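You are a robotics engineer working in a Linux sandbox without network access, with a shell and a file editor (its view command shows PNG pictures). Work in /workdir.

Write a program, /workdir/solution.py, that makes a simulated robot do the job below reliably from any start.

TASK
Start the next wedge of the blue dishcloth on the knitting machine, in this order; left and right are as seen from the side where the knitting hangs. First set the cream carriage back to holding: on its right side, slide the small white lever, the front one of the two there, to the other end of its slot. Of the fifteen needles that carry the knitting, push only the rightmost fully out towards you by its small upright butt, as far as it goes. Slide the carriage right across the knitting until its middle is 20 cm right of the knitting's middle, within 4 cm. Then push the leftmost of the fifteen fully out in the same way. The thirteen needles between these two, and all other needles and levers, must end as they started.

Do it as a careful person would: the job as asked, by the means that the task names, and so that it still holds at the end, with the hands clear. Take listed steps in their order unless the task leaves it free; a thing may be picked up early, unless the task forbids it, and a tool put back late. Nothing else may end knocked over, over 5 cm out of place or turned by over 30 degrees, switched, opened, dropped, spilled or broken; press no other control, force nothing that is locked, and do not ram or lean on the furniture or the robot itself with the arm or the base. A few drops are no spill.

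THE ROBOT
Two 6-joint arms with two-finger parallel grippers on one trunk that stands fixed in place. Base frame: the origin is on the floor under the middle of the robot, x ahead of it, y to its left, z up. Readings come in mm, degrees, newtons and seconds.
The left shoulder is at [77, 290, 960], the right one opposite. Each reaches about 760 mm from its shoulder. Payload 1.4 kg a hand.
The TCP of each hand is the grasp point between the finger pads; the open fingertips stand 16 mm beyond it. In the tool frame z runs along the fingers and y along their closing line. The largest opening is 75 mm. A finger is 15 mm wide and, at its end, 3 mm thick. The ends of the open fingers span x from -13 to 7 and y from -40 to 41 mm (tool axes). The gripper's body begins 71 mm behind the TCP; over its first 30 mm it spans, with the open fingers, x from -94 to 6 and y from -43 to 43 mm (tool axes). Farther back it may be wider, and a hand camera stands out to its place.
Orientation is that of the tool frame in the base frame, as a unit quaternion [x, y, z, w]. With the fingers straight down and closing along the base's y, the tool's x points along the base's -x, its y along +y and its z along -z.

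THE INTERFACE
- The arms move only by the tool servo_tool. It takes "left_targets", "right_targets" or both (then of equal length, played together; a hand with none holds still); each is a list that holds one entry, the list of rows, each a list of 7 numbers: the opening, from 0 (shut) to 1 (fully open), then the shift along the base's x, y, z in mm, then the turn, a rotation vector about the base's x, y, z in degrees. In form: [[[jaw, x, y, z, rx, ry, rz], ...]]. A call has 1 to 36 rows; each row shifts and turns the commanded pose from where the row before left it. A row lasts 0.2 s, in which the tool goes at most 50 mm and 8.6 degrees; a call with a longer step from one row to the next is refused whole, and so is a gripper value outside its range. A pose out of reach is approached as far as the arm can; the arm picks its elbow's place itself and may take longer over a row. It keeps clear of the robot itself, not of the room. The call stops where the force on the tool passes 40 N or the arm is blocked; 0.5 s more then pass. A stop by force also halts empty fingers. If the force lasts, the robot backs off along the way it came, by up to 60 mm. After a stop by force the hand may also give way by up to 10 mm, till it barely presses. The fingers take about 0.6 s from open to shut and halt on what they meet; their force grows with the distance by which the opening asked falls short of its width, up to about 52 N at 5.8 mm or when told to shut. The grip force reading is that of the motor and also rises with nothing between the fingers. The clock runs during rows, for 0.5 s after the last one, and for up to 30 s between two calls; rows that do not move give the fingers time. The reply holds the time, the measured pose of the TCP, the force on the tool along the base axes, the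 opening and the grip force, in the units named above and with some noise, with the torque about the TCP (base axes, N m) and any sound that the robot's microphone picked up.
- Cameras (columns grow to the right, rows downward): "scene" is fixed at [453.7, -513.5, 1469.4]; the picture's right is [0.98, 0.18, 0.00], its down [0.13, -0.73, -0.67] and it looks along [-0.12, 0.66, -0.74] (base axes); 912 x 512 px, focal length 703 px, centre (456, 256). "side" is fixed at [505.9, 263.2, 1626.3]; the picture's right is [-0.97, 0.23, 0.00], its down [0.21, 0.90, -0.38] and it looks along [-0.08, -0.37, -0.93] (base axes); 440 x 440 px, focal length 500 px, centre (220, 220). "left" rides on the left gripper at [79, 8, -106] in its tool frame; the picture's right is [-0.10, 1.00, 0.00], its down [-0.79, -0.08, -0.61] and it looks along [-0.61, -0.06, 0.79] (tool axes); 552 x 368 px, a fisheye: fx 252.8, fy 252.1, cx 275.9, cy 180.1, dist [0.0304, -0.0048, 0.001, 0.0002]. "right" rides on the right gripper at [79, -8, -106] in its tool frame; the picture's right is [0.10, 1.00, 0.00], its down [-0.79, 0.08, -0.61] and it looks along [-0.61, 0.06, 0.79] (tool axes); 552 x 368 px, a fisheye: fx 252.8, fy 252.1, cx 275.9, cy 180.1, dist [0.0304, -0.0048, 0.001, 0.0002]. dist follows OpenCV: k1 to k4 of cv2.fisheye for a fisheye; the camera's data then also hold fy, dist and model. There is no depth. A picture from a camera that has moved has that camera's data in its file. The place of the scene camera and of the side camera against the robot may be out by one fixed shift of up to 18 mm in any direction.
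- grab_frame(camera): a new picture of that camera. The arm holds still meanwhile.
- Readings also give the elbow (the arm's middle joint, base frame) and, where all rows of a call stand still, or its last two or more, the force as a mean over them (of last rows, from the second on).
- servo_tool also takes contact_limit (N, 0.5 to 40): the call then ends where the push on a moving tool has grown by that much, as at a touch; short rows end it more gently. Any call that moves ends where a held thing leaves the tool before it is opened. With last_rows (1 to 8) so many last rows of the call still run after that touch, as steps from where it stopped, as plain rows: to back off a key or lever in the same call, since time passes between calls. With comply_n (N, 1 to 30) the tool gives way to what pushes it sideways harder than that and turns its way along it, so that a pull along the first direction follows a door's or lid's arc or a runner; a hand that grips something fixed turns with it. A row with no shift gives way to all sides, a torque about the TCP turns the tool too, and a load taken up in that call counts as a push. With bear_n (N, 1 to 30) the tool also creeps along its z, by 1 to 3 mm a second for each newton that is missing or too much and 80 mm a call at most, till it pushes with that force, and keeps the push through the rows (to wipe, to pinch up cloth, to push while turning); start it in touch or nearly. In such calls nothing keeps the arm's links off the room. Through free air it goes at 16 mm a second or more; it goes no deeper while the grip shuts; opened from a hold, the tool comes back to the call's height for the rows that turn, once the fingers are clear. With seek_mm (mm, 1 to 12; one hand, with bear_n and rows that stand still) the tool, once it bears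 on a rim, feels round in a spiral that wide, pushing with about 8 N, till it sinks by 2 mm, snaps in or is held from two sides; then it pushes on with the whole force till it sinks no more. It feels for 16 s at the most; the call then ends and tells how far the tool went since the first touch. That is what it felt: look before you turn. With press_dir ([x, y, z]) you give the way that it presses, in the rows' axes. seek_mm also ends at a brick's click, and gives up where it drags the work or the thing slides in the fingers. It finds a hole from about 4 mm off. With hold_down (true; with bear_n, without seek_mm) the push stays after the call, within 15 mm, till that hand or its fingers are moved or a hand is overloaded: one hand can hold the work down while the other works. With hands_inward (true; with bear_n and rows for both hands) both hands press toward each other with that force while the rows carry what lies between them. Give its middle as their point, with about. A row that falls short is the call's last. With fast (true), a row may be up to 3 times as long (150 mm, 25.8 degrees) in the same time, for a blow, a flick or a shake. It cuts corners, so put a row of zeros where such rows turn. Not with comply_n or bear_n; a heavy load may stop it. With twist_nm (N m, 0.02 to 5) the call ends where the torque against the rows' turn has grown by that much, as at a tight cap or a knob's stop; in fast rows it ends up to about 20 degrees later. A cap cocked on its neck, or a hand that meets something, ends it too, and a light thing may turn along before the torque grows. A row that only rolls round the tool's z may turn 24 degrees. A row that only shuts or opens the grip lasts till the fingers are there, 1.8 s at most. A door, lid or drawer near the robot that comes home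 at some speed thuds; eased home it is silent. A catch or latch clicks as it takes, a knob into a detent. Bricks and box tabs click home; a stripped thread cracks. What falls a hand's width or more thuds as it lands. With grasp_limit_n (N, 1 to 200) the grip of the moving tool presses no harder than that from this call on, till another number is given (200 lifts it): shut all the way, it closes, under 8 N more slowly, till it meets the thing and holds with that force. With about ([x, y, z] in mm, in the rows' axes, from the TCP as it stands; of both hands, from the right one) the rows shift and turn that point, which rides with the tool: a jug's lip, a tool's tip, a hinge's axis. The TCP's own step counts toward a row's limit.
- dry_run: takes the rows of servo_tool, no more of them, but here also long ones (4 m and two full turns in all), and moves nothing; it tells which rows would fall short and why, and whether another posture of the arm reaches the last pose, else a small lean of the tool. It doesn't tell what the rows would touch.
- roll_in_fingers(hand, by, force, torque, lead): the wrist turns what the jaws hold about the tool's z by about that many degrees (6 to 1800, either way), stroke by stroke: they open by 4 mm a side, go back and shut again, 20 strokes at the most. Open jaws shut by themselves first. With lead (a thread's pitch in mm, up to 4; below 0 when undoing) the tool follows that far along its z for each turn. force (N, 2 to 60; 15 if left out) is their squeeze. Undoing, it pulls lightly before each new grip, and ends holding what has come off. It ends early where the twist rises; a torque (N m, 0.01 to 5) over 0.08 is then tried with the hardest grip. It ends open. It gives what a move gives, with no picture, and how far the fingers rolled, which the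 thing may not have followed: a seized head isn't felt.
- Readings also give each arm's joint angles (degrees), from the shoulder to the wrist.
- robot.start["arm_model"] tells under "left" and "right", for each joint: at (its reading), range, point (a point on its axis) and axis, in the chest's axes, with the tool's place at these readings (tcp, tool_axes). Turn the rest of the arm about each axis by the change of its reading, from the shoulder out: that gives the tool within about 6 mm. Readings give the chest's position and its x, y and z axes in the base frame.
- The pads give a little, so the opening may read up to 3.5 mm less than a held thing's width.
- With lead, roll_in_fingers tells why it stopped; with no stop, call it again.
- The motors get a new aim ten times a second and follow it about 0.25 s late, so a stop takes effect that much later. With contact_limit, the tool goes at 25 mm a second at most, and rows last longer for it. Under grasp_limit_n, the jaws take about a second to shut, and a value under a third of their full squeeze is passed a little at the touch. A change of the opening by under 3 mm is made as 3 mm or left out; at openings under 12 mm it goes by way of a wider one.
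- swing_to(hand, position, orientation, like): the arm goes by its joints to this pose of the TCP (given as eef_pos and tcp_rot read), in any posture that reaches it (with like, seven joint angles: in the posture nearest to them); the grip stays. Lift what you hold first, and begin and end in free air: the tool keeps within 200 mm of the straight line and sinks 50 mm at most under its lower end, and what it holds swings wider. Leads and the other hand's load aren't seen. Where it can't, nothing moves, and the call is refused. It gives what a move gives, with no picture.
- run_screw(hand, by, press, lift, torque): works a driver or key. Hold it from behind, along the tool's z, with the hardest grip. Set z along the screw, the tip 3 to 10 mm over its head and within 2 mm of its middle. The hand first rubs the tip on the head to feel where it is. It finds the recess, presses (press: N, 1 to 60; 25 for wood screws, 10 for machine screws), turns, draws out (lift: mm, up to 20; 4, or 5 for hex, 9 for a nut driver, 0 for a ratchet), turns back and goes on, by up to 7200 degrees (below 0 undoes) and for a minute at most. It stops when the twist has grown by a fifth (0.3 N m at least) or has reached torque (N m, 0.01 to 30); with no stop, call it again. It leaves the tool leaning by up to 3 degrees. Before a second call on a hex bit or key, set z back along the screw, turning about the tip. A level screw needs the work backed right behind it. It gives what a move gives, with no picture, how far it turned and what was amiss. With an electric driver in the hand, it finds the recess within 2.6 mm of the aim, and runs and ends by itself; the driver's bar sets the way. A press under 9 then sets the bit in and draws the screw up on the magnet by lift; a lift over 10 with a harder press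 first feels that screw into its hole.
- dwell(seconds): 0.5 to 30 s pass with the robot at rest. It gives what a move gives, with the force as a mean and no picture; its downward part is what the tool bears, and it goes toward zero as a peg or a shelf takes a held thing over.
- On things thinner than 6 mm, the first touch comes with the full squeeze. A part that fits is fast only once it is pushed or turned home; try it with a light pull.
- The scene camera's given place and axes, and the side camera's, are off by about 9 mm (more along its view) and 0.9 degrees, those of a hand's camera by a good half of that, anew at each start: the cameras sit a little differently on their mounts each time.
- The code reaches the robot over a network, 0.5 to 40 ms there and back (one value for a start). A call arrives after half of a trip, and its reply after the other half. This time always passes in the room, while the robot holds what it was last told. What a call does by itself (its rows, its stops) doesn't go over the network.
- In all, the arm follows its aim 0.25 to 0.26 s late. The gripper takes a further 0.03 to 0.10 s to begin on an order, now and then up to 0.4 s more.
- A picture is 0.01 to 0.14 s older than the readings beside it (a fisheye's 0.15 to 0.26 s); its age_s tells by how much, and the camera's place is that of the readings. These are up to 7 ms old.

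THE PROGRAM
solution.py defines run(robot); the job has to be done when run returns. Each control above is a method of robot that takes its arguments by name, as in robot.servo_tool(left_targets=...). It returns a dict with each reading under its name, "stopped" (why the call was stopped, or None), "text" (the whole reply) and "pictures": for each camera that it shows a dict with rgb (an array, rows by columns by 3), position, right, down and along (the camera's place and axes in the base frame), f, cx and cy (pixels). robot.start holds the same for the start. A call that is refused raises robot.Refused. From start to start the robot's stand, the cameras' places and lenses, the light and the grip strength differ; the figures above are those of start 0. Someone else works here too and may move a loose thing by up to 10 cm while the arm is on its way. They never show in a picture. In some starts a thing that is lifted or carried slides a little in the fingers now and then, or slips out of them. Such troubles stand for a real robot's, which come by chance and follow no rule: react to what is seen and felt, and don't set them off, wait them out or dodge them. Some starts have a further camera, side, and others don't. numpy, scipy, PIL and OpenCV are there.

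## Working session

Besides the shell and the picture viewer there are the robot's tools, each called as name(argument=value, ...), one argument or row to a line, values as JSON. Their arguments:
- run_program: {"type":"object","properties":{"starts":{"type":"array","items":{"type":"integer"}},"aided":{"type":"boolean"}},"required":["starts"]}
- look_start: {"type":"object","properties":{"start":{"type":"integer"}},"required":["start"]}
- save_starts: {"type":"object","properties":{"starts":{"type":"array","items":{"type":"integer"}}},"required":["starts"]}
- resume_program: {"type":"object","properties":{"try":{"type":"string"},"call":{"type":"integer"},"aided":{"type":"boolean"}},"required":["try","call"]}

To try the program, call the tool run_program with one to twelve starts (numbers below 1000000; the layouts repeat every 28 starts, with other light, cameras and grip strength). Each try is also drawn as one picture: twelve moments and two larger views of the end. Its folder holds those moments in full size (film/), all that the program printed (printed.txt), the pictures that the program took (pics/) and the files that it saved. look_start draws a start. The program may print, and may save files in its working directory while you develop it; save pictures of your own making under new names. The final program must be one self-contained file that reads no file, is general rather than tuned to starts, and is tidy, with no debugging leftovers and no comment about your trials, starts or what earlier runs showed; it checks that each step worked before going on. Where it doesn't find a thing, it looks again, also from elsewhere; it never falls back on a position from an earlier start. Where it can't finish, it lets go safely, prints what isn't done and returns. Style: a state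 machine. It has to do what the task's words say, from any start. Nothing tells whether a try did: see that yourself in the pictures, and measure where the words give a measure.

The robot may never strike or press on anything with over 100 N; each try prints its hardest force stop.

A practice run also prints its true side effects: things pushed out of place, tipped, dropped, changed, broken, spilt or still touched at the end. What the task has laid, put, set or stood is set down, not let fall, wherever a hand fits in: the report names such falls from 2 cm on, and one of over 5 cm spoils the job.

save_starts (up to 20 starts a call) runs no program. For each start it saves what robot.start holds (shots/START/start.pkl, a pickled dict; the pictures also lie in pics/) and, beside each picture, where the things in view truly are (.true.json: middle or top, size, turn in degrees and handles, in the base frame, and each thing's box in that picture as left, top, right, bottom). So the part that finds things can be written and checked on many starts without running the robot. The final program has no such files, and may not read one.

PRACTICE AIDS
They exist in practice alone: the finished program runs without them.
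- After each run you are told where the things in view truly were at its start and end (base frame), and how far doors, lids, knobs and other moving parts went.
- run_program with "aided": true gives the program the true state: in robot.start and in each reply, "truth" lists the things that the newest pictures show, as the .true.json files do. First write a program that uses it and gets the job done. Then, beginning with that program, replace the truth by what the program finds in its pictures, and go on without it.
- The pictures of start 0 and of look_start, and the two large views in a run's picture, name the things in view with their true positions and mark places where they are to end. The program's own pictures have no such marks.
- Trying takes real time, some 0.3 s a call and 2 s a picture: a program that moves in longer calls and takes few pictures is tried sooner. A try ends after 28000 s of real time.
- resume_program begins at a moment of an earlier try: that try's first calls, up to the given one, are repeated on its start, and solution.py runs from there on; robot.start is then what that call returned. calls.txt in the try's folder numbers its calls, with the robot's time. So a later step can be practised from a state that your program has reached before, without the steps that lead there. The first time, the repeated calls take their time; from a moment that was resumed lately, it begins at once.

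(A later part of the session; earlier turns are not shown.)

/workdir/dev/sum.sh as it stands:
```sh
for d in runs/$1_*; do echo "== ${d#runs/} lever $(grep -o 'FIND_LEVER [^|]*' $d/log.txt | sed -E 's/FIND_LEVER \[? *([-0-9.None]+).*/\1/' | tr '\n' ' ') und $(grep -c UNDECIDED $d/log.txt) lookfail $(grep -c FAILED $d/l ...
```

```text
truly, parts that move: right hold lever slides from 0 (shut) to 13 (open) mm: 13 at the start, -0 to 13 on the way, 0 at the end; first left needle slides from 0 (shut) to 70 (open) mm: 22.2 at the start, 22.2 to 69.5 on the way, 69.5 at the end; carriage slides from -440 (shut) to 440 (open) mm: -276 at the start, -276.2 to 133.1 on the way, 133.1 at the end; fifteenth left needle slides from 0 (shut) to 70 (open) mm: 22.5 at the start, 22.1 to 69.5 on the way, 69.5 at the end; stitch dial turns from 0 (shut) to 240 (open) degrees: 120 at the start, 120 to 120 on the way, 120 at the end; carriage handle turns from 0 (shut) to 80 (open) degrees: 0 at the start, 0 to 0 on the way, 0 at the end; right slip lever slides from 0 (shut) to 13 (open) mm: 0 at the start, 0 to 0 on the way, 0 at the end; twenty-third left needle slides from 0 (shut) to 70 (open) mm: 0 at the start, 0 to 0 on the way, 0 at the end
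The next wedge is started.

start 4004: the program ran to its end; ended at 129 s after 81 calls; force stops 0; side effects: none; picture: runs/024_start4004/film.png
truly, at the start (base frame, mm): right hold lever middle [574.0, 147.0, 805.0], slid to 13.0 (shut 0.0, open 13.0); carriage middle [544.0, 226.0, 813.0], slid to -276.0 (shut -440.0, open 440.0); fifteenth left needle middle [583.0, 44.0, 795.0], slid to 22.5 (shut 0.0, open 70.0); knitting middle [507.0, -2.0, 756.0], its own corners [[499.0, 25.0, 718.0], [508.0, -53.0, 745.0], [508.0, -50.0, 781.0], [508.0, 46.0, 781.0]], 20% lying open; cast-on comb middle [506.0, -30.0, 720.0], turned -90.0 degrees; fifth left needle middle [583.0, -21.0, 795.0], slid to 22.2 (shut 0.0, open 70.0); ninth left needle middle [583.0, 5.0, 795.0], slid to 22.2 (shut 0.0, open 70.0); thirteenth left needle middle [583.0, 31.0, 795.0], slid to 22.2 (shut 0.0, open 70.0); fourteenth left needle middle [583.0, 38.0, 795.0], slid to 22.2 (shut 0.0, open 70.0); comb's hanging weight middle [508.0, -35.0, 668.0], turned -99.0 degrees; units knob middle [676.0, -113.0, 820.0], turned to 324.0 degrees (shut 0.0, open 360.0); tens knob middle [676.0, -97.0, 820.0], turned to 72.0 degrees (shut 0.0, open 360.0); counter trip lever middle [676.0, -141.0, 813.0], turned to 0.0 degrees (shut 0.0, open 62.0); hundreds knob middle [676.0, -80.0, 820.0], turned to 0.0 degrees (shut 0.0, open 360.0); twenty-fourth left needle middle [606.0, 103.0, 795.0], slid to 0.0 (shut 0.0, open 70.0); twenty-fifth left needle middle [606.0, 109.0, 795.0], slid to 0.0 (shut 0.0, open 70.0)
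truly, at the end (base frame, mm): right hold lever middle [587.0, -262.0, 805.0], slid to 0.0 (shut 0.0, open 13.0); first left needle middle [536.0, -47.0, 795.0], slid to 69.5 (shut 0.0, open 70.0); carriage middle [544.0, -183.0, 813.0], slid to 133.4 (shut -440.0, open 440.0); fifteenth left needle middle [583.0, 44.0, 795.0], slid to 22.1 (shut 0.0, open 70.0); sixteenth left needle middle [606.0, 51.0, 795.0], slid to 0.0 (shut 0.0, open 70.0); seventeenth left needle middle [606.0, 57.0, 795.0], slid to 0.0 (shut 0.0, open 70.0); eleventh left needle middle [583.0, 18.0, 795.0], slid to 22.2 (shut 0.0, open 70.0); tenth left needle middle [583.0, 12.0, 795.0], slid to 22.1 (shut 0.0, open 70.0); twelfth left needle middle [583.0, 25.0, 795.0], slid to 22.2 (shut 0.0, open 70.0); ninth left needle middle [583.0, 5.0, 795.0], slid to 22.1 (shut 0.0, open 70.0); thirteenth left needle middle [583.0, 31.0, 795.0], slid to 22.2 (shut 0.0, open 70.0); eighteenth left needle middle [606.0, 64.0, 795.0], slid to 0.0 (shut 0.0, open 70.0); eighth left needle middle [583.0, -1.0, 795.0], slid to 22.1 (shut 0.0, open 70.0); fourteenth left needle middle [583.0, 38.0, 795.0], slid to 22.2 (shut 0.0, open 70.0); seventh left needle middle [583.0, -8.0, 795.0], slid to 22.1 (shut 0.0, open 70.0); nineteenth left needle middle [606.0, 70.0, 795.0], slid to 0.0 (shut 0.0, open 70.0)
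truly, parts that move: right hold lever slides from 0 (shut) to 13 (open) mm: 13 at the start, -0 to 13 on the way, 0 at the end; carriage slides from -440 (shut) to 440 (open) mm: -276 at the start, -276.2 to 133.4 on the way, 133.4 at the end; fifteenth left needle slides from 0 (shut) to 70 (open) mm: 22.5 at the start, 22.1 to 42.4 on the way, 22.1 at the end; fifth left needle slides from 0 (shut) to 70 (open) mm: 22.2 at the start, 22.2 to 22.2 on the way, 22.2 at the end; ninth left needle slides from 0 (shut) to 70 (open) mm: 22.2 at the start, 22.1 to 22.2 on the way, 22.1 at the end; thirteenth left needle slides from 0 (shut) to 70 (open) mm: 22.2 at the start, 22.2 to 22.2 on the way, 22.2 at the end; fourteenth left needle slides from 0 (shut) to 70 (open) mm: 22.2 at the start, 22.2 to 22.2 on the way, 22.2 at the end; units knob turns from 0 (shut) to 360 (open) degrees: 324 at the start, 324 to 324 on the way, 324 at the end
Failed to push out the leftmost needle: the left hand can't reach its place
The hand could not be taken clear: the left hand can't reach its place
Not done: push out the leftmost needle; check the row of needles

start 5005: the program ran to its end; ended at 117 s after 81 calls; force stops 0; side effects: none; picture: runs/024_start5005/film.png
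truly, at the start (base frame, mm): right hold lever middle [524.0, 147.0, 805.0], slid to 13.0 (shut 0.0, open 13.0); first left needle middle [533.0, -47.0, 795.0], slid to 22.2 (shut 0.0, open 70.0); carriage middle [494.0, 226.0, 813.0], slid to -276.0 (shut -440.0, open 440.0); fifteenth left needle middle [533.0, 44.0, 795.0], slid to 22.5 (shut 0.0, open 70.0); knitting middle [457.0, -2.0, 756.0], its own corners [[449.0, 25.0, 718.0], [458.0, -53.0, 745.0], [458.0, -50.0, 781.0], [458.0, 46.0, 781.0]], 20% lying open; second left needle middle [533.0, -40.0, 795.0], slid to 22.2 (shut 0.0, open 70.0); third left needle middle [533.0, -34.0, 795.0], slid to 22.2 (shut 0.0, open 70.0); fourth left needle middle [533.0, -27.0, 795.0], slid to 22.2 (shut 0.0, open 70.0); fifth left needle middle [533.0, -21.0, 795.0], slid to 22.2 (shut 0.0, open 70.0); sixth left needle middle [533.0, -14.0, 795.0], slid to 22.2 (shut 0.0, open 70.0); seventh left needle middle [533.0, -8.0, 795.0], slid to 22.2 (shut 0.0, open 70.0); eighth left needle middle [533.0, -1.0, 795.0], slid to 22.2 (shut 0.0, open 70.0); ninth left needle middle [533.0, 5.0, 795.0], slid to 22.2 (shut 0.0, open 70.0); cast-on comb middle [456.0, -30.0, 720.0], turned -90.0 degrees; sixth right needle middle [556.0, -86.0, 795.0], slid to 0.0 (shut 0.0, open 70.0); seventh right needle middle [556.0, -92.0, 795.0], slid to 0.0 (shut 0.0, open 70.0)
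truly, at the end (base frame, mm): right hold lever middle [537.0, 148.0, 805.0], slid to -0.0 (shut 0.0, open 13.0); first left needle middle [486.0, -47.0, 795.0], slid to 69.5 (shut 0.0, open 70.0); carriage middle [494.0, 226.0, 813.0], slid to -276.2 (shut -440.0, open 440.0); fifteenth left needle middle [533.0, 44.0, 795.0], slid to 22.5 (shut 0.0, open 70.0); seventy-fifth left needle middle [556.0, 434.0, 795.0], slid to 0.0 (shut 0.0, open 70.0); seventy-fourth left needle middle [556.0, 428.0, 795.0], slid to 0.0 (shut 0.0, open 70.0); seventy-third left needle middle [556.0, 421.0, 795.0], slid to 0.0 (shut 0.0, open 70.0); seventy-second left needle middle [556.0, 415.0, 795.0], slid to 0.0 (shut 0.0, open 70.0); seventy-first left needle middle [556.0, 408.0, 795.0], slid to 0.0 (shut 0.0, open 70.0); spare machine needle middle [604.0, 613.0, 763.0], turned -65.0 degrees; needle tube cap middle [650.0, 690.0, 883.0], turned -90.0 degrees; left slip lever middle [563.0, 325.0, 816.0], slid to 0.0 (shut 0.0, open 13.0); left hold lever middle [537.0, 305.0, 805.0], slid to 0.0 (shut 0.0, open 13.0); thirty-first right needle middle [556.0, -248.0, 795.0], slid to 0.0 (shut 0.0, open 70.0); thirtieth right needle middle [556.0, -242.0, 795.0], slid to 0.0 (shut 0.0, open 70.0); twenty-ninth right needle middle [556.0, -235.0, 795.0], slid to 0.0 (shut 0.0, open 70.0)
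truly, parts that move: right hold lever slides from 0 (shut) to 13 (open) mm: 13 at the start, -0 to 13 on the way, -0 at the end; first left needle slides from 0 (shut) to 70 (open) mm: 22.2 at the start, 22.2 to 69.5 on the way, 69.5 at the end; carriage slides from -440 (shut) to 440 (open) mm: -276 at the start, -276.2 to -276 on the way, -276.2 at the end; fifteenth left needle slides from 0 (shut) to 70 (open) mm: 22.5 at the start, 22.5 to 22.5 on the way, 22.5 at the end; second left needle slides from 0 (shut) to 70 (open) mm: 22.2 at the start, 22.2 to 22.2 on the way, 22.2 at the end; third left needle slides from 0 (shut) to 70 (open) mm: 22.2 at the start, 22.2 to 22.2 on the way, 22.2 at the end; fourth left needle slides from 0 (shut) to 70 (open) mm: 22.2 at the start, 22.2 to 22.2 on the way, 22.2 at the end; fifth left needle slides from 0 (shut) to 70 (open) mm: 22.2 at the start, 22.2 to 22.2 on the way, 22.2 at the end
Failed to bring the left hand to the carriage: the carriage's left side was not found
Failed to bring the left hand to the carriage: the carriage's left side was not found
Failed to bring the left hand to the carriage: the carriage's left side was not found
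Failed to bring the left hand to the carriage: the carriage's left side was not found
Not done: bring the left hand to the carriage; slide the carriage across; push out the leftmost needle; check the row of needles

start 6006: the program ran to its end; ended at 174 s after 108 calls; force stops 0; side effects: none; picture: runs/024_start6006/film.png
truly, at the start (base frame, mm): right hold lever middle [524.0, 147.0, 805.0], slid to 13.0 (shut 0.0, open 13.0); carriage middle [494.0, 226.0, 813.0], slid to -276.0 (shut -440.0, open 440.0); knitting middle [457.0, -2.0, 756.0], its own corners [[449.0, 25.0, 718.0], [458.0, -53.0, 745.0], [458.0, -50.0, 781.0], [458.0, 46.0, 781.0]], 20% lying open; thirteenth right needle middle [556.0, -131.0, 795.0], slid to 0.0 (shut 0.0, open 70.0); fifteenth right needle middle [556.0, -144.0, 795.0], slid to 0.0 (shut 0.0, open 70.0); seventeenth right needle middle [556.0, -157.0, 795.0], slid to 0.0 (shut 0.0, open 70.0); nineteenth right needle middle [556.0, -170.0, 795.0], slid to 0.0 (shut 0.0, open 70.0); twentieth right needle middle [556.0, -177.0, 795.0], slid to 0.0 (shut 0.0, open 70.0); twenty-first right needle middle [556.0, -183.0, 795.0], slid to 0.0 (shut 0.0, open 70.0); twenty-second right needle middle [556.0, -190.0, 795.0], slid to 0.0 (shut 0.0, open 70.0); twenty-third right needle middle [556.0, -196.0, 795.0], slid to 0.0 (shut 0.0, open 70.0); twenty-fourth right needle middle [556.0, -203.0, 795.0], slid to 0.0 (shut 0.0, open 70.0); cast-on comb middle [456.0, -30.0, 720.0], turned -90.0 degrees; twenty-fifth right needle middle [556.0, -209.0, 795.0], slid to 0.0 (shut 0.0, open 70.0); twenty-sixth right needle middle [556.0, -216.0, 795.0], slid to 0.0 (shut 0.0, open 70.0); twenty-seventh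 right needle middle [556.0, -222.0, 795.0], slid to 0.0 (shut 0.0, open 70.0)
truly, at the end (base frame, mm): first left needle middle [486.0, -47.0, 795.0], slid to 69.5 (shut 0.0, open 70.0); carriage middle [494.0, -201.0, 813.0], slid to 150.6 (shut -440.0, open 440.0); fifteenth left needle middle [486.0, 44.0, 795.0], slid to 69.5 (shut 0.0, open 70.0); fifteenth left needle latch middle [421.0, 44.0, 790.0], turned to 16.3 degrees (shut 14.0, open 172.0); eleventh left needle latch middle [468.0, 18.0, 790.0], turned to 17.0 degrees (shut 14.0, open 172.0); tenth left needle latch middle [468.0, 12.0, 790.0], turned to 16.9 degrees (shut 14.0, open 172.0); ninth left needle latch middle [468.0, 5.0, 790.0], turned to 16.4 degrees (shut 14.0, open 172.0); eighth left needle latch middle [468.0, -1.0, 790.0], turned to 17.1 degrees (shut 14.0, open 172.0); seventh left needle latch middle [468.0, -8.0, 790.0], turned to 17.0 degrees (shut 14.0, open 172.0); sixth left needle latch middle [468.0, -14.0, 790.0], turned to 14.6 degrees (shut 14.0, open 172.0); fifth left needle latch middle [468.0, -21.0, 790.0], turned to 16.4 degrees (shut 14.0, open 172.0); first left needle latch middle [430.0, -47.0, 790.0], turned to 169.5 degrees (shut 14.0, open 172.0); fourth left needle latch middle [468.0, -27.0, 790.0], turned to 16.4 degrees (shut 14.0, open 172.0); fourteenth left needle middle [533.0, 38.0, 795.0], slid to 22.1 (shut 0.0, open 70.0); knitting middle [457.0, -2.0, 756.0], its own corners [[449.0, 25.0, 718.0], [458.0, -53.0, 745.0], [458.0, -50.0, 781.0], [458.0, 46.0, 781.0]], 20% lying open; third left needle latch middle [468.0, -34.0, 790.0], turned to 16.9 degrees (shut 14.0, open 172.0)
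truly, parts that move: right hold lever slides from 0 (shut) to 13 (open) mm: 13 at the start, -0 to 13 on the way, 0 at the end; carriage slides from -440 (shut) to 440 (open) mm: -276 at the start, -276.1 to 150.6 on the way, 150.6 at the end; thirteenth right needle slides from 0 (shut) to 70 (open) mm: 0 at the start, 0 to 0 on the way, 0 at the end; fifteenth right needle slides from 0 (shut) to 70 (open) mm: 0 at the start, 0 to 0 on the way, 0 at the end; seventeenth right needle slides from 0 (shut) to 70 (open) mm: 0 at the start, 0 to 0 on the way, 0 at the end; nineteenth right needle slides from 0 (shut) to 70 (open) mm: 0 at the start, 0 to 0 on the way, 0 at the end; twentieth right needle slides from 0 (shut) to 70 (open) mm: 0 at the start, 0 to 0 on the way, 0 at the end; twenty-first right needle slides from 0 (shut) to 70 (open) mm: 0 at the start, 0 to 0 on the way, 0 at the end
The next wedge is started.

start 7007: the program ran to its end; ended at 168 s after 102 calls; force stops 0; side effects: none; picture: runs/024_start7007/film.png
truly, at the start (base frame, mm): right hold lever middle [524.0, 197.0, 805.0], slid to 13.0 (shut 0.0, open 13.0); first left needle middle [533.0, 3.0, 795.0], slid to 22.2 (shut 0.0, open 70.0); carriage middle [494.0, 276.0, 813.0], slid to -276.0 (shut -440.0, open 440.0); fifteenth left needle middle [533.0, 94.0, 795.0], slid to 22.5 (shut 0.0, open 70.0); stitch dial middle [501.0, 276.0, 834.0], turned to 120.0 degrees (shut 0.0, open 240.0); carriage handle middle [537.0, 276.0, 861.0], turned to 0.0 degrees (shut 0.0, open 80.0); right slip lever middle [563.0, 177.0, 816.0], slid to 0.0 (shut 0.0, open 13.0); twenty-eighth left needle middle [556.0, 179.0, 795.0], slid to 0.0 (shut 0.0, open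 70.0); twenty-seventh left needle middle [556.0, 172.0, 795.0], slid to 0.0 (shut 0.0, open 70.0); twenty-sixth left needle middle [556.0, 166.0, 795.0], slid to 0.0 (shut 0.0, open 70.0); twenty-fifth left needle middle [556.0, 159.0, 795.0], slid to 0.0 (shut 0.0, open 70.0); twenty-fourth left needle middle [556.0, 153.0, 795.0], slid to 0.0 (shut 0.0, open 70.0); twenty-third left needle middle [556.0, 146.0, 795.0], slid to 0.0 (shut 0.0, open 70.0); twenty-second left needle middle [556.0, 140.0, 795.0], slid to 0.0 (shut 0.0, open 70.0); twenty-first left needle middle [556.0, 133.0, 795.0], slid to 0.0 (shut 0.0, open 70.0); twentieth left needle middle [556.0, 127.0, 795.0], slid to 0.0 (shut 0.0, open 70.0)
truly, at the end (base frame, mm): first left needle middle [486.0, 3.0, 795.0], slid to 69.2 (shut 0.0, open 70.0); carriage middle [494.0, -139.0, 813.0], slid to 139.0 (shut -440.0, open 440.0); fifteenth left needle middle [486.0, 94.0, 795.0], slid to 69.4 (shut 0.0, open 70.0); fifteenth left needle latch middle [421.0, 94.0, 790.0], turned to 16.3 degrees (shut 14.0, open 172.0); eleventh left needle latch middle [468.0, 68.0, 790.0], turned to 17.0 degrees (shut 14.0, open 172.0); tenth left needle latch middle [468.0, 62.0, 790.0], turned to 17.1 degrees (shut 14.0, open 172.0); ninth left needle latch middle [468.0, 55.0, 790.0], turned to 16.4 degrees (shut 14.0, open 172.0); eighth left needle latch middle [468.0, 49.0, 790.0], turned to 17.0 degrees (shut 14.0, open 172.0); seventh left needle latch middle [468.0, 42.0, 790.0], turned to 17.0 degrees (shut 14.0, open 172.0); sixth left needle latch middle [468.0, 36.0, 790.0], turned to 14.7 degrees (shut 14.0, open 172.0); fifth left needle latch middle [468.0, 29.0, 790.0], turned to 16.4 degrees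 (shut 14.0, open 172.0); first left needle latch middle [430.0, 3.0, 790.0], turned to 169.6 degrees (shut 14.0, open 172.0); fourth left needle latch middle [468.0, 23.0, 790.0], turned to 16.3 degrees (shut 14.0, open 172.0); third left needle latch middle [468.0, 16.0, 790.0], turned to 16.4 degrees (shut 14.0, open 172.0); knitting middle [457.0, 48.0, 756.0], its own corners [[449.0, 75.0, 718.0], [458.0, -3.0, 745.0], [458.0, 0.0, 781.0], [458.0, 96.0, 781.0]], 20% lying open; fourteenth left needle middle [533.0, 88.0, 795.0], slid to 22.2 (shut 0.0, open 70.0)
truly, parts that move: right hold lever slides from 0 (shut) to 13 (open) mm: 13 at the start, -0 to 13 on the way, 0 at the end; first left needle slides from 0 (shut) to 70 (open) mm: 22.2 at the start, 22.2 to 69.5 on the way, 69.2 at the end; carriage slides from -440 (shut) to 440 (open) mm: -276 at the start, -276.1 to 139 on the way, 139 at the end; fifteenth left needle slides from 0 (shut) to 70 (open) mm: 22.5 at the start, 22.2 to 69.5 on the way, 69.4 at the end; stitch dial turns from 0 (shut) to 240 (open) degrees: 120 at the start, 120 to 120 on the way, 120 at the end; carriage handle turns from 0 (shut) to 80 (open) degrees: 0 at the start, 0 to 0 on the way, 0 at the end; right slip lever slides from 0 (shut) to 13 (open) mm: 0 at the start, 0 to 0 on the way, 0 at the end; twenty-eighth left needle slides from 0 (shut) to 70 (open) mm: 0 at the start, 0 to 0 on the way, 0 at the end
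The next wedge is started.

start 8008: the program ran to its end; ended at 157 s after 98 calls; force stops 0; side effects: none; picture: runs/024_start8008/film.png
truly, at the start (base frame, mm): right hold lever middle [574.0, 147.0, 805.0], slid to 13.0 (shut 0.0, open 13.0); first left needle middle [583.0, -47.0, 795.0], slid to 22.2 (shut 0.0, open 70.0); carriage middle [544.0, 226.0, 813.0], slid to -276.0 (shut -440.0, open 440.0); fifteenth left needle middle [583.0, 44.0, 795.0], slid to 22.5 (shut 0.0, open 70.0); stitch dial middle [551.0, 226.0, 834.0], turned to 120.0 degrees (shut 0.0, open 240.0); carriage handle middle [587.0, 226.0, 861.0], turned to 0.0 degrees (shut 0.0, open 80.0); knitting middle [507.0, -2.0, 756.0], its own corners [[499.0, 25.0, 718.0], [508.0, -53.0, 745.0], [508.0, -50.0, 781.0], [508.0, 46.0, 781.0]], 20% lying open; cast-on comb middle [506.0, -30.0, 720.0], turned -90.0 degrees; right slip lever middle [613.0, 127.0, 816.0], slid to 0.0 (shut 0.0, open 13.0); twenty-eighth left needle middle [606.0, 129.0, 795.0], slid to 0.0 (shut 0.0, open 70.0); second left needle middle [583.0, -40.0, 795.0], slid to 22.2 (shut 0.0, open 70.0); fourteenth left needle middle [583.0, 38.0, 795.0], slid to 22.2 (shut 0.0, open 70.0); twenty-seventh left needle middle [606.0, 122.0, 795.0], slid to 0.0 (shut 0.0, open 70.0); third left needle middle [583.0, -34.0, 795.0], slid to 22.2 (shut 0.0, open 70.0); twenty-sixth left needle middle [606.0, 116.0, 795.0], slid to 0.0 (shut 0.0, open 70.0); fourth left needle middle [583.0, -27.0, 795.0], slid to 22.2 (shut 0.0, open 70.0)
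truly, at the end (base frame, mm): right hold lever middle [587.0, -274.0, 805.0], slid to 0.0 (shut 0.0, open 13.0); first left needle middle [536.0, -47.0, 795.0], slid to 69.3 (shut 0.0, open 70.0); carriage middle [544.0, -196.0, 813.0], slid to 145.5 (shut -440.0, open 440.0); fifteenth left needle middle [536.0, 44.0, 795.0], slid to 69.5 (shut 0.0, open 70.0); fifteenth left needle latch middle [471.0, 44.0, 790.0], turned to 16.3 degrees (shut 14.0, open 172.0); eighth left needle latch middle [518.0, -1.0, 790.0], turned to 17.1 degrees (shut 14.0, open 172.0); seventh left needle latch middle [518.0, -8.0, 790.0], turned to 17.0 degrees (shut 14.0, open 172.0); sixth left needle latch middle [518.0, -14.0, 790.0], turned to 16.4 degrees (shut 14.0, open 172.0); first left needle latch middle [480.0, -47.0, 790.0], turned to 169.5 degrees (shut 14.0, open 172.0); fifth left needle latch middle [518.0, -21.0, 790.0], turned to 16.4 degrees (shut 14.0, open 172.0); knitting middle [507.0, -2.0, 756.0], its own corners [[499.0, 25.0, 718.0], [508.0, -53.0, 745.0], [508.0, -50.0, 781.0], [508.0, 46.0, 781.0]], 20% lying open; fourth left needle latch middle [518.0, -27.0, 790.0], turned to 16.3 degrees (shut 14.0, open 172.0); third left needle latch middle [518.0, -34.0, 790.0], turned to 16.8 degrees (shut 14.0, open 172.0); second left needle latch middle [518.0, -40.0, 790.0], turned to 17.1 degrees (shut 14.0, open 172.0); fourteenth left needle middle [583.0, 38.0, 795.0], slid to 22.2 (shut 0.0, open 70.0); thirteenth left needle middle [583.0, 31.0, 795.0], slid to 22.2 (shut 0.0, open 70.0)
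truly, parts that move: right hold lever slides from 0 (shut) to 13 (open) mm: 13 at the start, -0 to 13 on the way, 0 at the end; first left needle slides from 0 (shut) to 70 (open) mm: 22.2 at the start, 22.2 to 69.5 on the way, 69.3 at the end; carriage slides from -440 (shut) to 440 (open) mm: -276 at the start, -276.2 to 145.5 on the way, 145.5 at the end; fifteenth left needle slides from 0 (shut) to 70 (open) mm: 22.5 at the start, 22.1 to 69.5 on the way, 69.5 at the end; stitch dial turns from 0 (shut) to 240 (open) degrees: 120 at the start, 120 to 120 on the way, 120 at the end; carriage handle turns from 0 (shut) to 80 (open) degrees: 0 at the start, 0 to 0 on the way, 0 at the end; right slip lever slides from 0 (shut) to 13 (open) mm: 0 at the start, 0 to 0 on the way, 0 at the end; twenty-eighth left needle slides from 0 (shut) to 70 (open) mm: 0 at the start, 0 to 0 on the way, 0 at the end
The next wedge is started.

start 9009: the program ran to its end; ended at 161 s after 99 calls; force stops 0; side effects: none; picture: runs/024_start9009/film.png
truly, at the start (base frame, mm): right hold lever middle [524.0, 147.0, 805.0], slid to 13.0 (shut 0.0, open 13.0); first left needle middle [533.0, -47.0, 795.0], slid to 22.2 (shut 0.0, open 70.0); carriage middle [494.0, 226.0, 813.0], slid to -276.0 (shut -440.0, open 440.0); fifteenth left needle middle [533.0, 44.0, 795.0], slid to 22.5 (shut 0.0, open 70.0); knitting middle [457.0, -2.0, 756.0], its own corners [[449.0, 25.0, 718.0], [458.0, -53.0, 745.0], [458.0, -50.0, 781.0], [458.0, 46.0, 781.0]], 20% lying open; third left needle middle [533.0, -34.0, 795.0], slid to 22.2 (shut 0.0, open 70.0); fourth left needle middle [533.0, -27.0, 795.0], slid to 22.2 (shut 0.0, open 70.0); fifth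 left needle middle [533.0, -21.0, 795.0], slid to 22.2 (shut 0.0, open 70.0); sixth left needle middle [533.0, -14.0, 795.0], slid to 22.2 (shut 0.0, open 70.0); seventh left needle middle [533.0, -8.0, 795.0], slid to 22.2 (shut 0.0, open 70.0); cast-on comb middle [456.0, -30.0, 720.0], turned -90.0 degrees; eighth left needle middle [533.0, -1.0, 795.0], slid to 22.2 (shut 0.0, open 70.0); ninth left needle middle [533.0, 5.0, 795.0], slid to 22.2 (shut 0.0, open 70.0); tenth left needle middle [533.0, 12.0, 795.0], slid to 22.2 (shut 0.0, open 70.0); eleventh left needle middle [533.0, 18.0, 795.0], slid to 22.2 (shut 0.0, open 70.0); twelfth left needle middle [533.0, 25.0, 795.0], slid to 22.2 (shut 0.0, open 70.0)
truly, at the end (base frame, mm): right hold lever middle [537.0, -270.0, 805.0], slid to 0.0 (shut 0.0, open 13.0); first left needle middle [486.0, -47.0, 795.0], slid to 69.3 (shut 0.0, open 70.0); carriage middle [494.0, -192.0, 813.0], slid to 141.8 (shut -440.0, open 440.0); fifteenth left needle middle [487.0, 44.0, 795.0], slid to 68.6 (shut 0.0, open 70.0); fifteenth left needle latch middle [422.0, 44.0, 790.0], turned to 16.3 degrees (shut 14.0, open 172.0); thirteenth left needle latch middle [468.0, 31.0, 790.0], turned to 16.4 degrees (shut 14.0, open 172.0); twelfth left needle latch middle [468.0, 25.0, 790.0], turned to 16.4 degrees (shut 14.0, open 172.0); eleventh left needle latch middle [468.0, 18.0, 790.0], turned to 16.9 degrees (shut 14.0, open 172.0); tenth left needle latch middle [468.0, 12.0, 790.0], turned to 16.9 degrees (shut 14.0, open 172.0); ninth left needle latch middle [468.0, 5.0, 790.0], turned to 16.4 degrees (shut 14.0, open 172.0); eighth left needle latch middle [468.0, -1.0, 790.0], turned to 17.0 degrees (shut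 14.0, open 172.0); seventh left needle latch middle [468.0, -8.0, 790.0], turned to 17.1 degrees (shut 14.0, open 172.0); sixth left needle latch middle [468.0, -14.0, 790.0], turned to 17.2 degrees (shut 14.0, open 172.0); fifth left needle latch middle [468.0, -21.0, 790.0], turned to 16.4 degrees (shut 14.0, open 172.0); first left needle latch middle [430.0, -47.0, 790.0], turned to 169.5 degrees (shut 14.0, open 172.0); fourth left needle latch middle [468.0, -27.0, 790.0], turned to 16.3 degrees (shut 14.0, open 172.0)
truly, parts that move: right hold lever slides from 0 (shut) to 13 (open) mm: 13 at the start, -0 to 13 on the way, 0 at the end; first left needle slides from 0 (shut) to 70 (open) mm: 22.2 at the start, 22.2 to 69.5 on the way, 69.3 at the end; carriage slides from -440 (shut) to 440 (open) mm: -276 at the start, -276.1 to 141.8 on the way, 141.8 at the end; fifteenth left needle slides from 0 (shut) to 70 (open) mm: 22.5 at the start, 22.1 to 69.5 on the way, 68.6 at the end; third left needle slides from 0 (shut) to 70 (open) mm: 22.2 at the start, 22.1 to 22.2 on the way, 22.1 at the end; fourth left needle slides from 0 (shut) to 70 (open) mm: 22.2 at the start, 22.1 to 22.2 on the way, 22.1 at the end; fifth left needle slides from 0 (shut) to 70 (open) mm: 22.2 at the start, 22.1 to 22.2 on the way, 22.1 at the end; sixth left needle slides from 0 (shut) to 70 (open) mm: 22.2 at the start, 22.1 to 22.2 on the way, 22.1 at the end
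The next wedge is started.

start 10010: the program ran to its end; ended at 159 s after 96 calls; force stops 0; side effects: none; picture: runs/024_start10010/film.png
truly, at the start (base frame, mm): right hold lever middle [524.0, 147.0, 805.0], slid to 13.0 (shut 0.0, open 13.0); first left needle middle [533.0, -47.0, 795.0], slid to 22.2 (shut 0.0, open 70.0); carriage middle [494.0, 226.0, 813.0], slid to -276.0 (shut -440.0, open 440.0); knitting middle [457.0, -2.0, 756.0], its own corners [[449.0, 25.0, 718.0], [458.0, -53.0, 745.0], [458.0, -50.0, 781.0], [458.0, 46.0, 781.0]], 20% lying open; cast-on comb middle [456.0, -30.0, 720.0], turned -90.0 degrees; fourth left needle middle [533.0, -27.0, 795.0], slid to 22.2 (shut 0.0, open 70.0); fourth right needle middle [556.0, -73.0, 795.0], slid to 0.0 (shut 0.0, open 70.0); fifth right needle middle [556.0, -79.0, 795.0], slid to 0.0 (shut 0.0, open 70.0); third right needle middle [556.0, -66.0, 795.0], slid to 0.0 (shut 0.0, open 70.0); sixth right needle middle [556.0, -86.0, 795.0], slid to 0.0 (shut 0.0, open 70.0); seventh right needle middle [556.0, -92.0, 795.0], slid to 0.0 (shut 0.0, open 70.0); eighth right needle middle [556.0, -99.0, 795.0], slid to 0.0 (shut 0.0, open 70.0); ninth right needle middle [556.0, -105.0, 795.0], slid to 0.0 (shut 0.0, open 70.0); tenth right needle middle [556.0, -112.0, 795.0], slid to 0.0 (shut 0.0, open 70.0); eleventh right needle middle [556.0, -118.0, 795.0], slid to 0.0 (shut 0.0, open 70.0); twelfth right needle middle [556.0, -125.0, 795.0], slid to 0.0 (shut 0.0, open 70.0)
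truly, at the end (base frame, mm): right hold lever middle [537.0, -264.0, 805.0], slid to 0.0 (shut 0.0, open 13.0); first left needle middle [486.0, -47.0, 795.0], slid to 69.5 (shut 0.0, open 70.0); carriage middle [494.0, -185.0, 813.0], slid to 135.2 (shut -440.0, open 440.0); fifteenth left needle middle [486.0, 44.0, 795.0], slid to 69.5 (shut 0.0, open 70.0); fifteenth left needle latch middle [421.0, 44.0, 790.0], turned to 16.3 degrees (shut 14.0, open 172.0); twelfth left needle latch middle [468.0, 25.0, 790.0], turned to 16.4 degrees (shut 14.0, open 172.0); eleventh left needle latch middle [468.0, 18.0, 790.0], turned to 17.0 degrees (shut 14.0, open 172.0); tenth left needle latch middle [468.0, 12.0, 790.0], turned to 17.0 degrees (shut 14.0, open 172.0); ninth left needle latch middle [468.0, 5.0, 790.0], turned to 16.4 degrees (shut 14.0, open 172.0); eighth left needle latch middle [468.0, -1.0, 790.0], turned to 17.0 degrees (shut 14.0, open 172.0); seventh left needle latch middle [468.0, -8.0, 790.0], turned to 17.0 degrees (shut 14.0, open 172.0); sixth left needle latch middle [468.0, -14.0, 790.0], turned to 14.7 degrees (shut 14.0, open 172.0); fifth left needle latch middle [468.0, -21.0, 790.0], turned to 16.3 degrees (shut 14.0, open 172.0); first left needle latch middle [430.0, -47.0, 790.0], turned to 169.5 degrees (shut 14.0, open 172.0); fourth left needle latch middle [468.0, -27.0, 790.0], turned to 16.4 degrees (shut 14.0, open 172.0); knitting middle [457.0, -2.0, 756.0], its own corners [[449.0, 25.0, 718.0], [458.0, -53.0, 745.0], [458.0, -50.0, 781.0], [458.0, 46.0, 781.0]], 20% lying open
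truly, parts that move: right hold lever slides from 0 (shut) to 13 (open) mm: 13 at the start, -0 to 13 on the way, 0 at the end; first left needle slides from 0 (shut) to 70 (open) mm: 22.2 at the start, 22.2 to 69.5 on the way, 69.5 at the end; carriage slides from -440 (shut) to 440 (open) mm: -276 at the start, -276.1 to 135.2 on the way, 135.2 at the end; fourth left needle slides from 0 (shut) to 70 (open) mm: 22.2 at the start, 22.2 to 22.2 on the way, 22.2 at the end; fourth right needle slides from 0 (shut) to 70 (open) mm: 0 at the start, 0 to 0 on the way, 0 at the end; fifth right needle slides from 0 (shut) to 70 (open) mm: 0 at the start, 0 to 0 on the way, 0 at the end; third right needle slides from 0 (shut) to 70 (open) mm: 0 at the start, 0 to 0 on the way, 0 at the end; sixth right needle slides from 0 (shut) to 70 (open) mm: 0 at the start, 0 to 0 on the way, 0 at the end
The next wedge is started.

start 11011: the program ran to its end; ended at 158 s after 99 calls; force stops 0; side effects: none; picture: runs/024_start11011/film.png
truly, at the start (base frame, mm): right hold lever middle [524.0, 197.0, 805.0], slid to 13.0 (shut 0.0, open 13.0); first left needle middle [533.0, 3.0, 795.0], slid to 22.2 (shut 0.0, open 70.0); carriage middle [494.0, 276.0, 813.0], slid to -276.0 (shut -440.0, open 440.0); knitting middle [457.0, 48.0, 756.0], its own corners [[449.0, 75.0, 718.0], [458.0, -3.0, 745.0], [458.0, 0.0, 781.0], [458.0, 96.0, 781.0]], 20% lying open; second left needle middle [533.0, 10.0, 795.0], slid to 22.2 (shut 0.0, open 70.0); third left needle middle [533.0, 16.0, 795.0], slid to 22.2 (shut 0.0, open 70.0); fourth left needle middle [533.0, 23.0, 795.0], slid to 22.2 (shut 0.0, open 70.0); cast-on comb middle [456.0,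 20.0, 720.0], turned -90.0 degrees; thirteenth right needle middle [556.0, -81.0, 795.0], slid to 0.0 (shut 0.0, open 70.0); twelfth right needle middle [556.0, -75.0, 795.0], slid to 0.0 (shut 0.0, open 70.0); eleventh right needle middle [556.0, -68.0, 795.0], slid to 0.0 (shut 0.0, open 70.0); fifth left needle middle [533.0, 29.0, 795.0], slid to 22.2 (shut 0.0, open 70.0); tenth right needle middle [556.0, -62.0, 795.0], slid to 0.0 (shut 0.0, open 70.0); ninth right needle middle [556.0, -55.0, 795.0], slid to 0.0 (shut 0.0, open 70.0); eighth right needle middle [556.0, -49.0, 795.0], slid to 0.0 (shut 0.0, open 70.0); seventh right needle middle [556.0, -42.0, 795.0], slid to 0.0 (shut 0.0, open 70.0)
truly, at the end (base frame, mm): first left needle middle [486.0, 3.0, 795.0], slid to 69.5 (shut 0.0, open 70.0); carriage middle [494.0, -141.0, 813.0], slid to 140.7 (shut -440.0, open 440.0); fifteenth left needle middle [486.0, 94.0, 795.0], slid to 69.5 (shut 0.0, open 70.0); fifteenth left needle latch middle [421.0, 94.0, 790.0], turned to 16.3 degrees (shut 14.0, open 172.0); ninth left needle latch middle [468.0, 55.0, 790.0], turned to 16.4 degrees (shut 14.0, open 172.0); eighth left needle latch middle [468.0, 49.0, 790.0], turned to 17.0 degrees (shut 14.0, open 172.0); seventh left needle latch middle [468.0, 42.0, 790.0], turned to 17.1 degrees (shut 14.0, open 172.0); sixth left needle latch middle [468.0, 36.0, 790.0], turned to 16.4 degrees (shut 14.0, open 172.0); first left needle latch middle [430.0, 3.0, 790.0], turned to 169.5 degrees (shut 14.0, open 172.0); fifth left needle latch middle [468.0, 29.0, 790.0], turned to 16.4 degrees (shut 14.0, open 172.0); fourth left needle latch middle [468.0, 23.0, 790.0], turned to 16.3 degrees (shut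 14.0, open 172.0); third left needle latch middle [468.0, 16.0, 790.0], turned to 16.4 degrees (shut 14.0, open 172.0); knitting middle [457.0, 48.0, 756.0], its own corners [[449.0, 75.0, 718.0], [458.0, -3.0, 745.0], [458.0, 0.0, 781.0], [458.0, 96.0, 781.0]], 20% lying open; second left needle latch middle [468.0, 10.0, 790.0], turned to 17.0 degrees (shut 14.0, open 172.0); fourteenth left needle middle [533.0, 88.0, 795.0], slid to 22.2 (shut 0.0, open 70.0); thirteenth left needle middle [533.0, 81.0, 795.0], slid to 22.2 (shut 0.0, open 70.0)
truly, parts that move: right hold lever slides from 0 (shut) to 13 (open) mm: 13 at the start, -0 to 13 on the way, 0 at the end; first left needle slides from 0 (shut) to 70 (open) mm: 22.2 at the start, 22.2 to 69.5 on the way, 69.5 at the end; carriage slides from -440 (shut) to 440 (open) mm: -276 at the start, -276.1 to 140.7 on the way, 140.7 at the end; second left needle slides from 0 (shut) to 70 (open) mm: 22.2 at the start, 22.1 to 22.2 on the way, 22.1 at the end; third left needle slides from 0 (shut) to 70 (open) mm: 22.2 at the start, 22.1 to 22.2 on the way, 22.1 at the end; fourth left needle slides from 0 (shut) to 70 (open) mm: 22.2 at the start, 22.1 to 22.2 on the way, 22.1 at the end; thirteenth right needle slides from 0 (shut) to 70 (open) mm: 0 at the start, 0 to 0 on the way, 0 at the end; twelfth right needle slides from 0 (shut) to 70 (open) mm: 0 at the start, 0 to 0 on the way, 0 at the end
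The next wedge is started.

start 12012: the program ran to its end; ended at 184 s after 118 calls; force stops 0; side effects: none; picture: runs/024_start12012/film.png
truly, at the start (base frame, mm): right hold lever middle [574.0, 147.0, 805.0], slid to 13.0 (shut 0.0, open 13.0); first left needle middle [583.0, -47.0, 795.0], slid to 22.2 (shut 0.0, open 70.0); carriage middle [544.0, 226.0, 813.0], slid to -276.0 (shut -440.0, open 440.0); fifteenth left needle middle [583.0, 44.0, 795.0], slid to 22.5 (shut 0.0, open 70.0); stitch dial middle [551.0, 226.0, 834.0], turned to 120.0 degrees (shut 0.0, open 240.0); knitting middle [507.0, -2.0, 756.0], its own corners [[499.0, 25.0, 718.0], [508.0, -53.0, 745.0], [508.0, -50.0, 781.0], [508.0, 46.0, 781.0]], 20% lying open; carriage handle middle [587.0, 226.0, 861.0], turned to 0.0 degrees (shut 0.0, open 80.0); cast-on comb middle [506.0, -30.0, 720.0], turned -90.0 degrees; second left needle middle [583.0, -40.0, 795.0], slid to 22.2 (shut 0.0, open 70.0); third left needle middle [583.0, -34.0, 795.0], slid to 22.2 (shut 0.0, open 70.0); fourth left needle middle [583.0, -27.0, 795.0], slid to 22.2 (shut 0.0, open 70.0); fifth left needle middle [583.0, -21.0, 795.0], slid to 22.2 (shut 0.0, open 70.0); sixth left needle middle [583.0, -14.0, 795.0], slid to 22.2 (shut 0.0, open 70.0); seventh left needle middle [583.0, -8.0, 795.0], slid to 22.2 (shut 0.0, open 70.0); eleventh right needle middle [606.0, -118.0, 795.0], slid to 0.0 (shut 0.0, open 70.0); tenth right needle middle [606.0, -112.0, 795.0], slid to 0.0 (shut 0.0, open 70.0)
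truly, at the end (base frame, mm): right hold lever middle [587.0, -264.0, 805.0], slid to 0.0 (shut 0.0, open 13.0); first left needle middle [536.0, -47.0, 795.0], slid to 69.5 (shut 0.0, open 70.0); carriage middle [544.0, -185.0, 813.0], slid to 134.8 (shut -440.0, open 440.0); fifteenth left needle middle [536.0, 44.0, 795.0], slid to 69.5 (shut 0.0, open 70.0); fifteenth left needle latch middle [471.0, 44.0, 790.0], turned to 16.3 degrees (shut 14.0, open 172.0); eighth left needle latch middle [518.0, -1.0, 790.0], turned to 17.1 degrees (shut 14.0, open 172.0); seventh left needle latch middle [518.0, -8.0, 790.0], turned to 17.1 degrees (shut 14.0, open 172.0); sixth left needle latch middle [518.0, -14.0, 790.0], turned to 14.7 degrees (shut 14.0, open 172.0); fifth left needle latch middle [518.0, -21.0, 790.0], turned to 16.3 degrees (shut 14.0, open 172.0); first left needle latch middle [480.0, -47.0, 790.0], turned to 169.5 degrees (shut 14.0, open 172.0); fourth left needle latch middle [518.0, -27.0, 790.0], turned to 16.4 degrees (shut 14.0, open 172.0); knitting middle [507.0, -2.0, 756.0], its own corners [[499.0, 25.0, 718.0], [508.0, -53.0, 745.0], [508.0, -50.0, 781.0], [508.0, 46.0, 781.0]], 20% lying open; fourteenth left needle middle [583.0, 38.0, 795.0], slid to 22.2 (shut 0.0, open 70.0); third left needle latch middle [518.0, -34.0, 790.0], turned to 16.4 degrees (shut 14.0, open 172.0); twenty-seventh left needle middle [606.0, 122.0, 795.0], slid to 0.0 (shut 0.0, open 70.0); twenty-sixth left needle middle [606.0, 116.0, 795.0], slid to 0.0 (shut 0.0, open 70.0)
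truly, parts that move: right hold lever slides from 0 (shut) to 13 (open) mm: 13 at the start, -0 to 13 on the way, 0 at the end; first left needle slides from 0 (shut) to 70 (open) mm: 22.2 at the start, 22.2 to 69.5 on the way, 69.5 at the end; carriage slides from -440 (shut) to 440 (open) mm: -276 at the start, -276.2 to 134.8 on the way, 134.8 at the end; fifteenth left needle slides from 0 (shut) to 70 (open) mm: 22.5 at the start, 22.1 to 69.5 on the way, 69.5 at the end; stitch dial turns from 0 (shut) to 240 (open) degrees: 120 at the start, 120 to 120 on the way, 120 at the end; carriage handle turns from 0 (shut) to 80 (open) degrees: 0 at the start, 0 to 0 on the way, 0 at the end; second left needle slides from 0 (shut) to 70 (open) mm: 22.2 at the start, 22.1 to 22.2 on the way, 22.1 at the end; third left needle slides from 0 (shut) to 70 (open) mm: 22.2 at the start, 22.1 to 22.2 on the way, 22.1 at the end
Failed to check the row of needles: the left hand can't reach its place
Failed to check the row of needles: the needles' butts were not all found
The next wedge is started.
```

```bash
cd /workdir; sh dev/sum.sh 024
```

```text
== 024_start1001 lever -59. -46.  und 0 lookfail 0 mountfail 0 carNone 1 nan 0  True right [8.2 1.1 4.9]  True left [ 7.6 -1. 4.8]  pushes 1 z 4.6 5.7 6.1 6.8 8.2 9.6 
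== 024_start10010 lever -59.5 -46.  und 0 lookfail 0 mountfail 0 carNone 1 nan 0  True right [8.9 1.4 5.2]  True left [ 8.9 -0.7 4.7]  pushes 1 z 4.8 5.8 6.2 7.4 8.7 
== 024_start11011 lever -59.5 -46.5  und 2 lookfail 0 mountfail 0 carNone 1 nan 2  True right [7.7 1. 5.1]  True left [ 8.9 -0.6 4.9]  pushes 1 z 6.5 10.3 14.7 18.6 21.9 
== 024_start12012 lever -59.5 -46.5  und 4 lookfail 2 mountfail 0 carNone 1 nan 4  True right [5.4 0.5 4.9]  False left [-0.5 -1.9 5.2]  True left [ 6.6 -1. 5.2]  pushes 1 z 3.3 1. -0.4 -0.4 0.1 
== 024_start2002 lever -59.5 -47.  und 0 lookfail 0 mountfail 0 carNone 1 nan 0  True right [9.7 1.6 5.6]  True left [ 7.5 -1.1 4.8]  pushes 1 z 4.8 5.7 5.9 7. 8.6 
== 024_start3003 lever -59.5 -46.5  und 0 lookfail 0 mountfail 0 carNone 1 nan 0  True right [8.3 1.4 5.2]  True left [ 8.8 -1.8 4.7]  pushes 1 z 6.7 10.8 15. 18.9 22.5 
== 024_start4004 lever -59. -46.  und 3 lookfail 1 mountfail 0 carNone 1 nan 0  True right [8.1 1.6 5.4]  pushes 1 z 5.5 1.4 -0.1 -0.7 0.2 
== 024_start5005 lever -60.5 -48.  und 0 lookfail 12 mountfail 0 carNone 1 nan 0  True right [7.2 1. 5.4]  pushes 0 z 
== 024_start6006 lever -59. -46.5  und 2 lookfail 0 mountfail 0 carNone 1 nan 0  True right [8.3 1.2 5.2]  True left [ 9.6 -2.2 5.8]  pushes 2 z 5.5 6.3 6.4 7.6 8.9 5.6 5.7 
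== 024_start7007 lever -59.5 -49.  und 0 lookfail 0 mountfail 0 carNone 1 nan 0  True right [9.5 1.2 5.5]  True left [ 8.6 -1.3 5.5]  pushes 1 z 6.3 10.2 14.6 18.8 22. 
== 024_start8008 lever -59. -47.  und 1 lookfail 0 mountfail 0 carNone 1 nan 1  True right [7.5 0.9 5.2]  True left [ 8.9 -1.5 5.5]  pushes 1 z 5. 1.3 -0.4 -0.7 0.4 
== 024_start9009 lever -59.5 -47.5  und 0 lookfail 0 mountfail 0 carNone 1 nan 0  True right [9. 1.7 4.9]  True left [ 8.2 -1.3 5. ]  pushes 1 z 4.7 6. 6.3 7.8 9.2 
```

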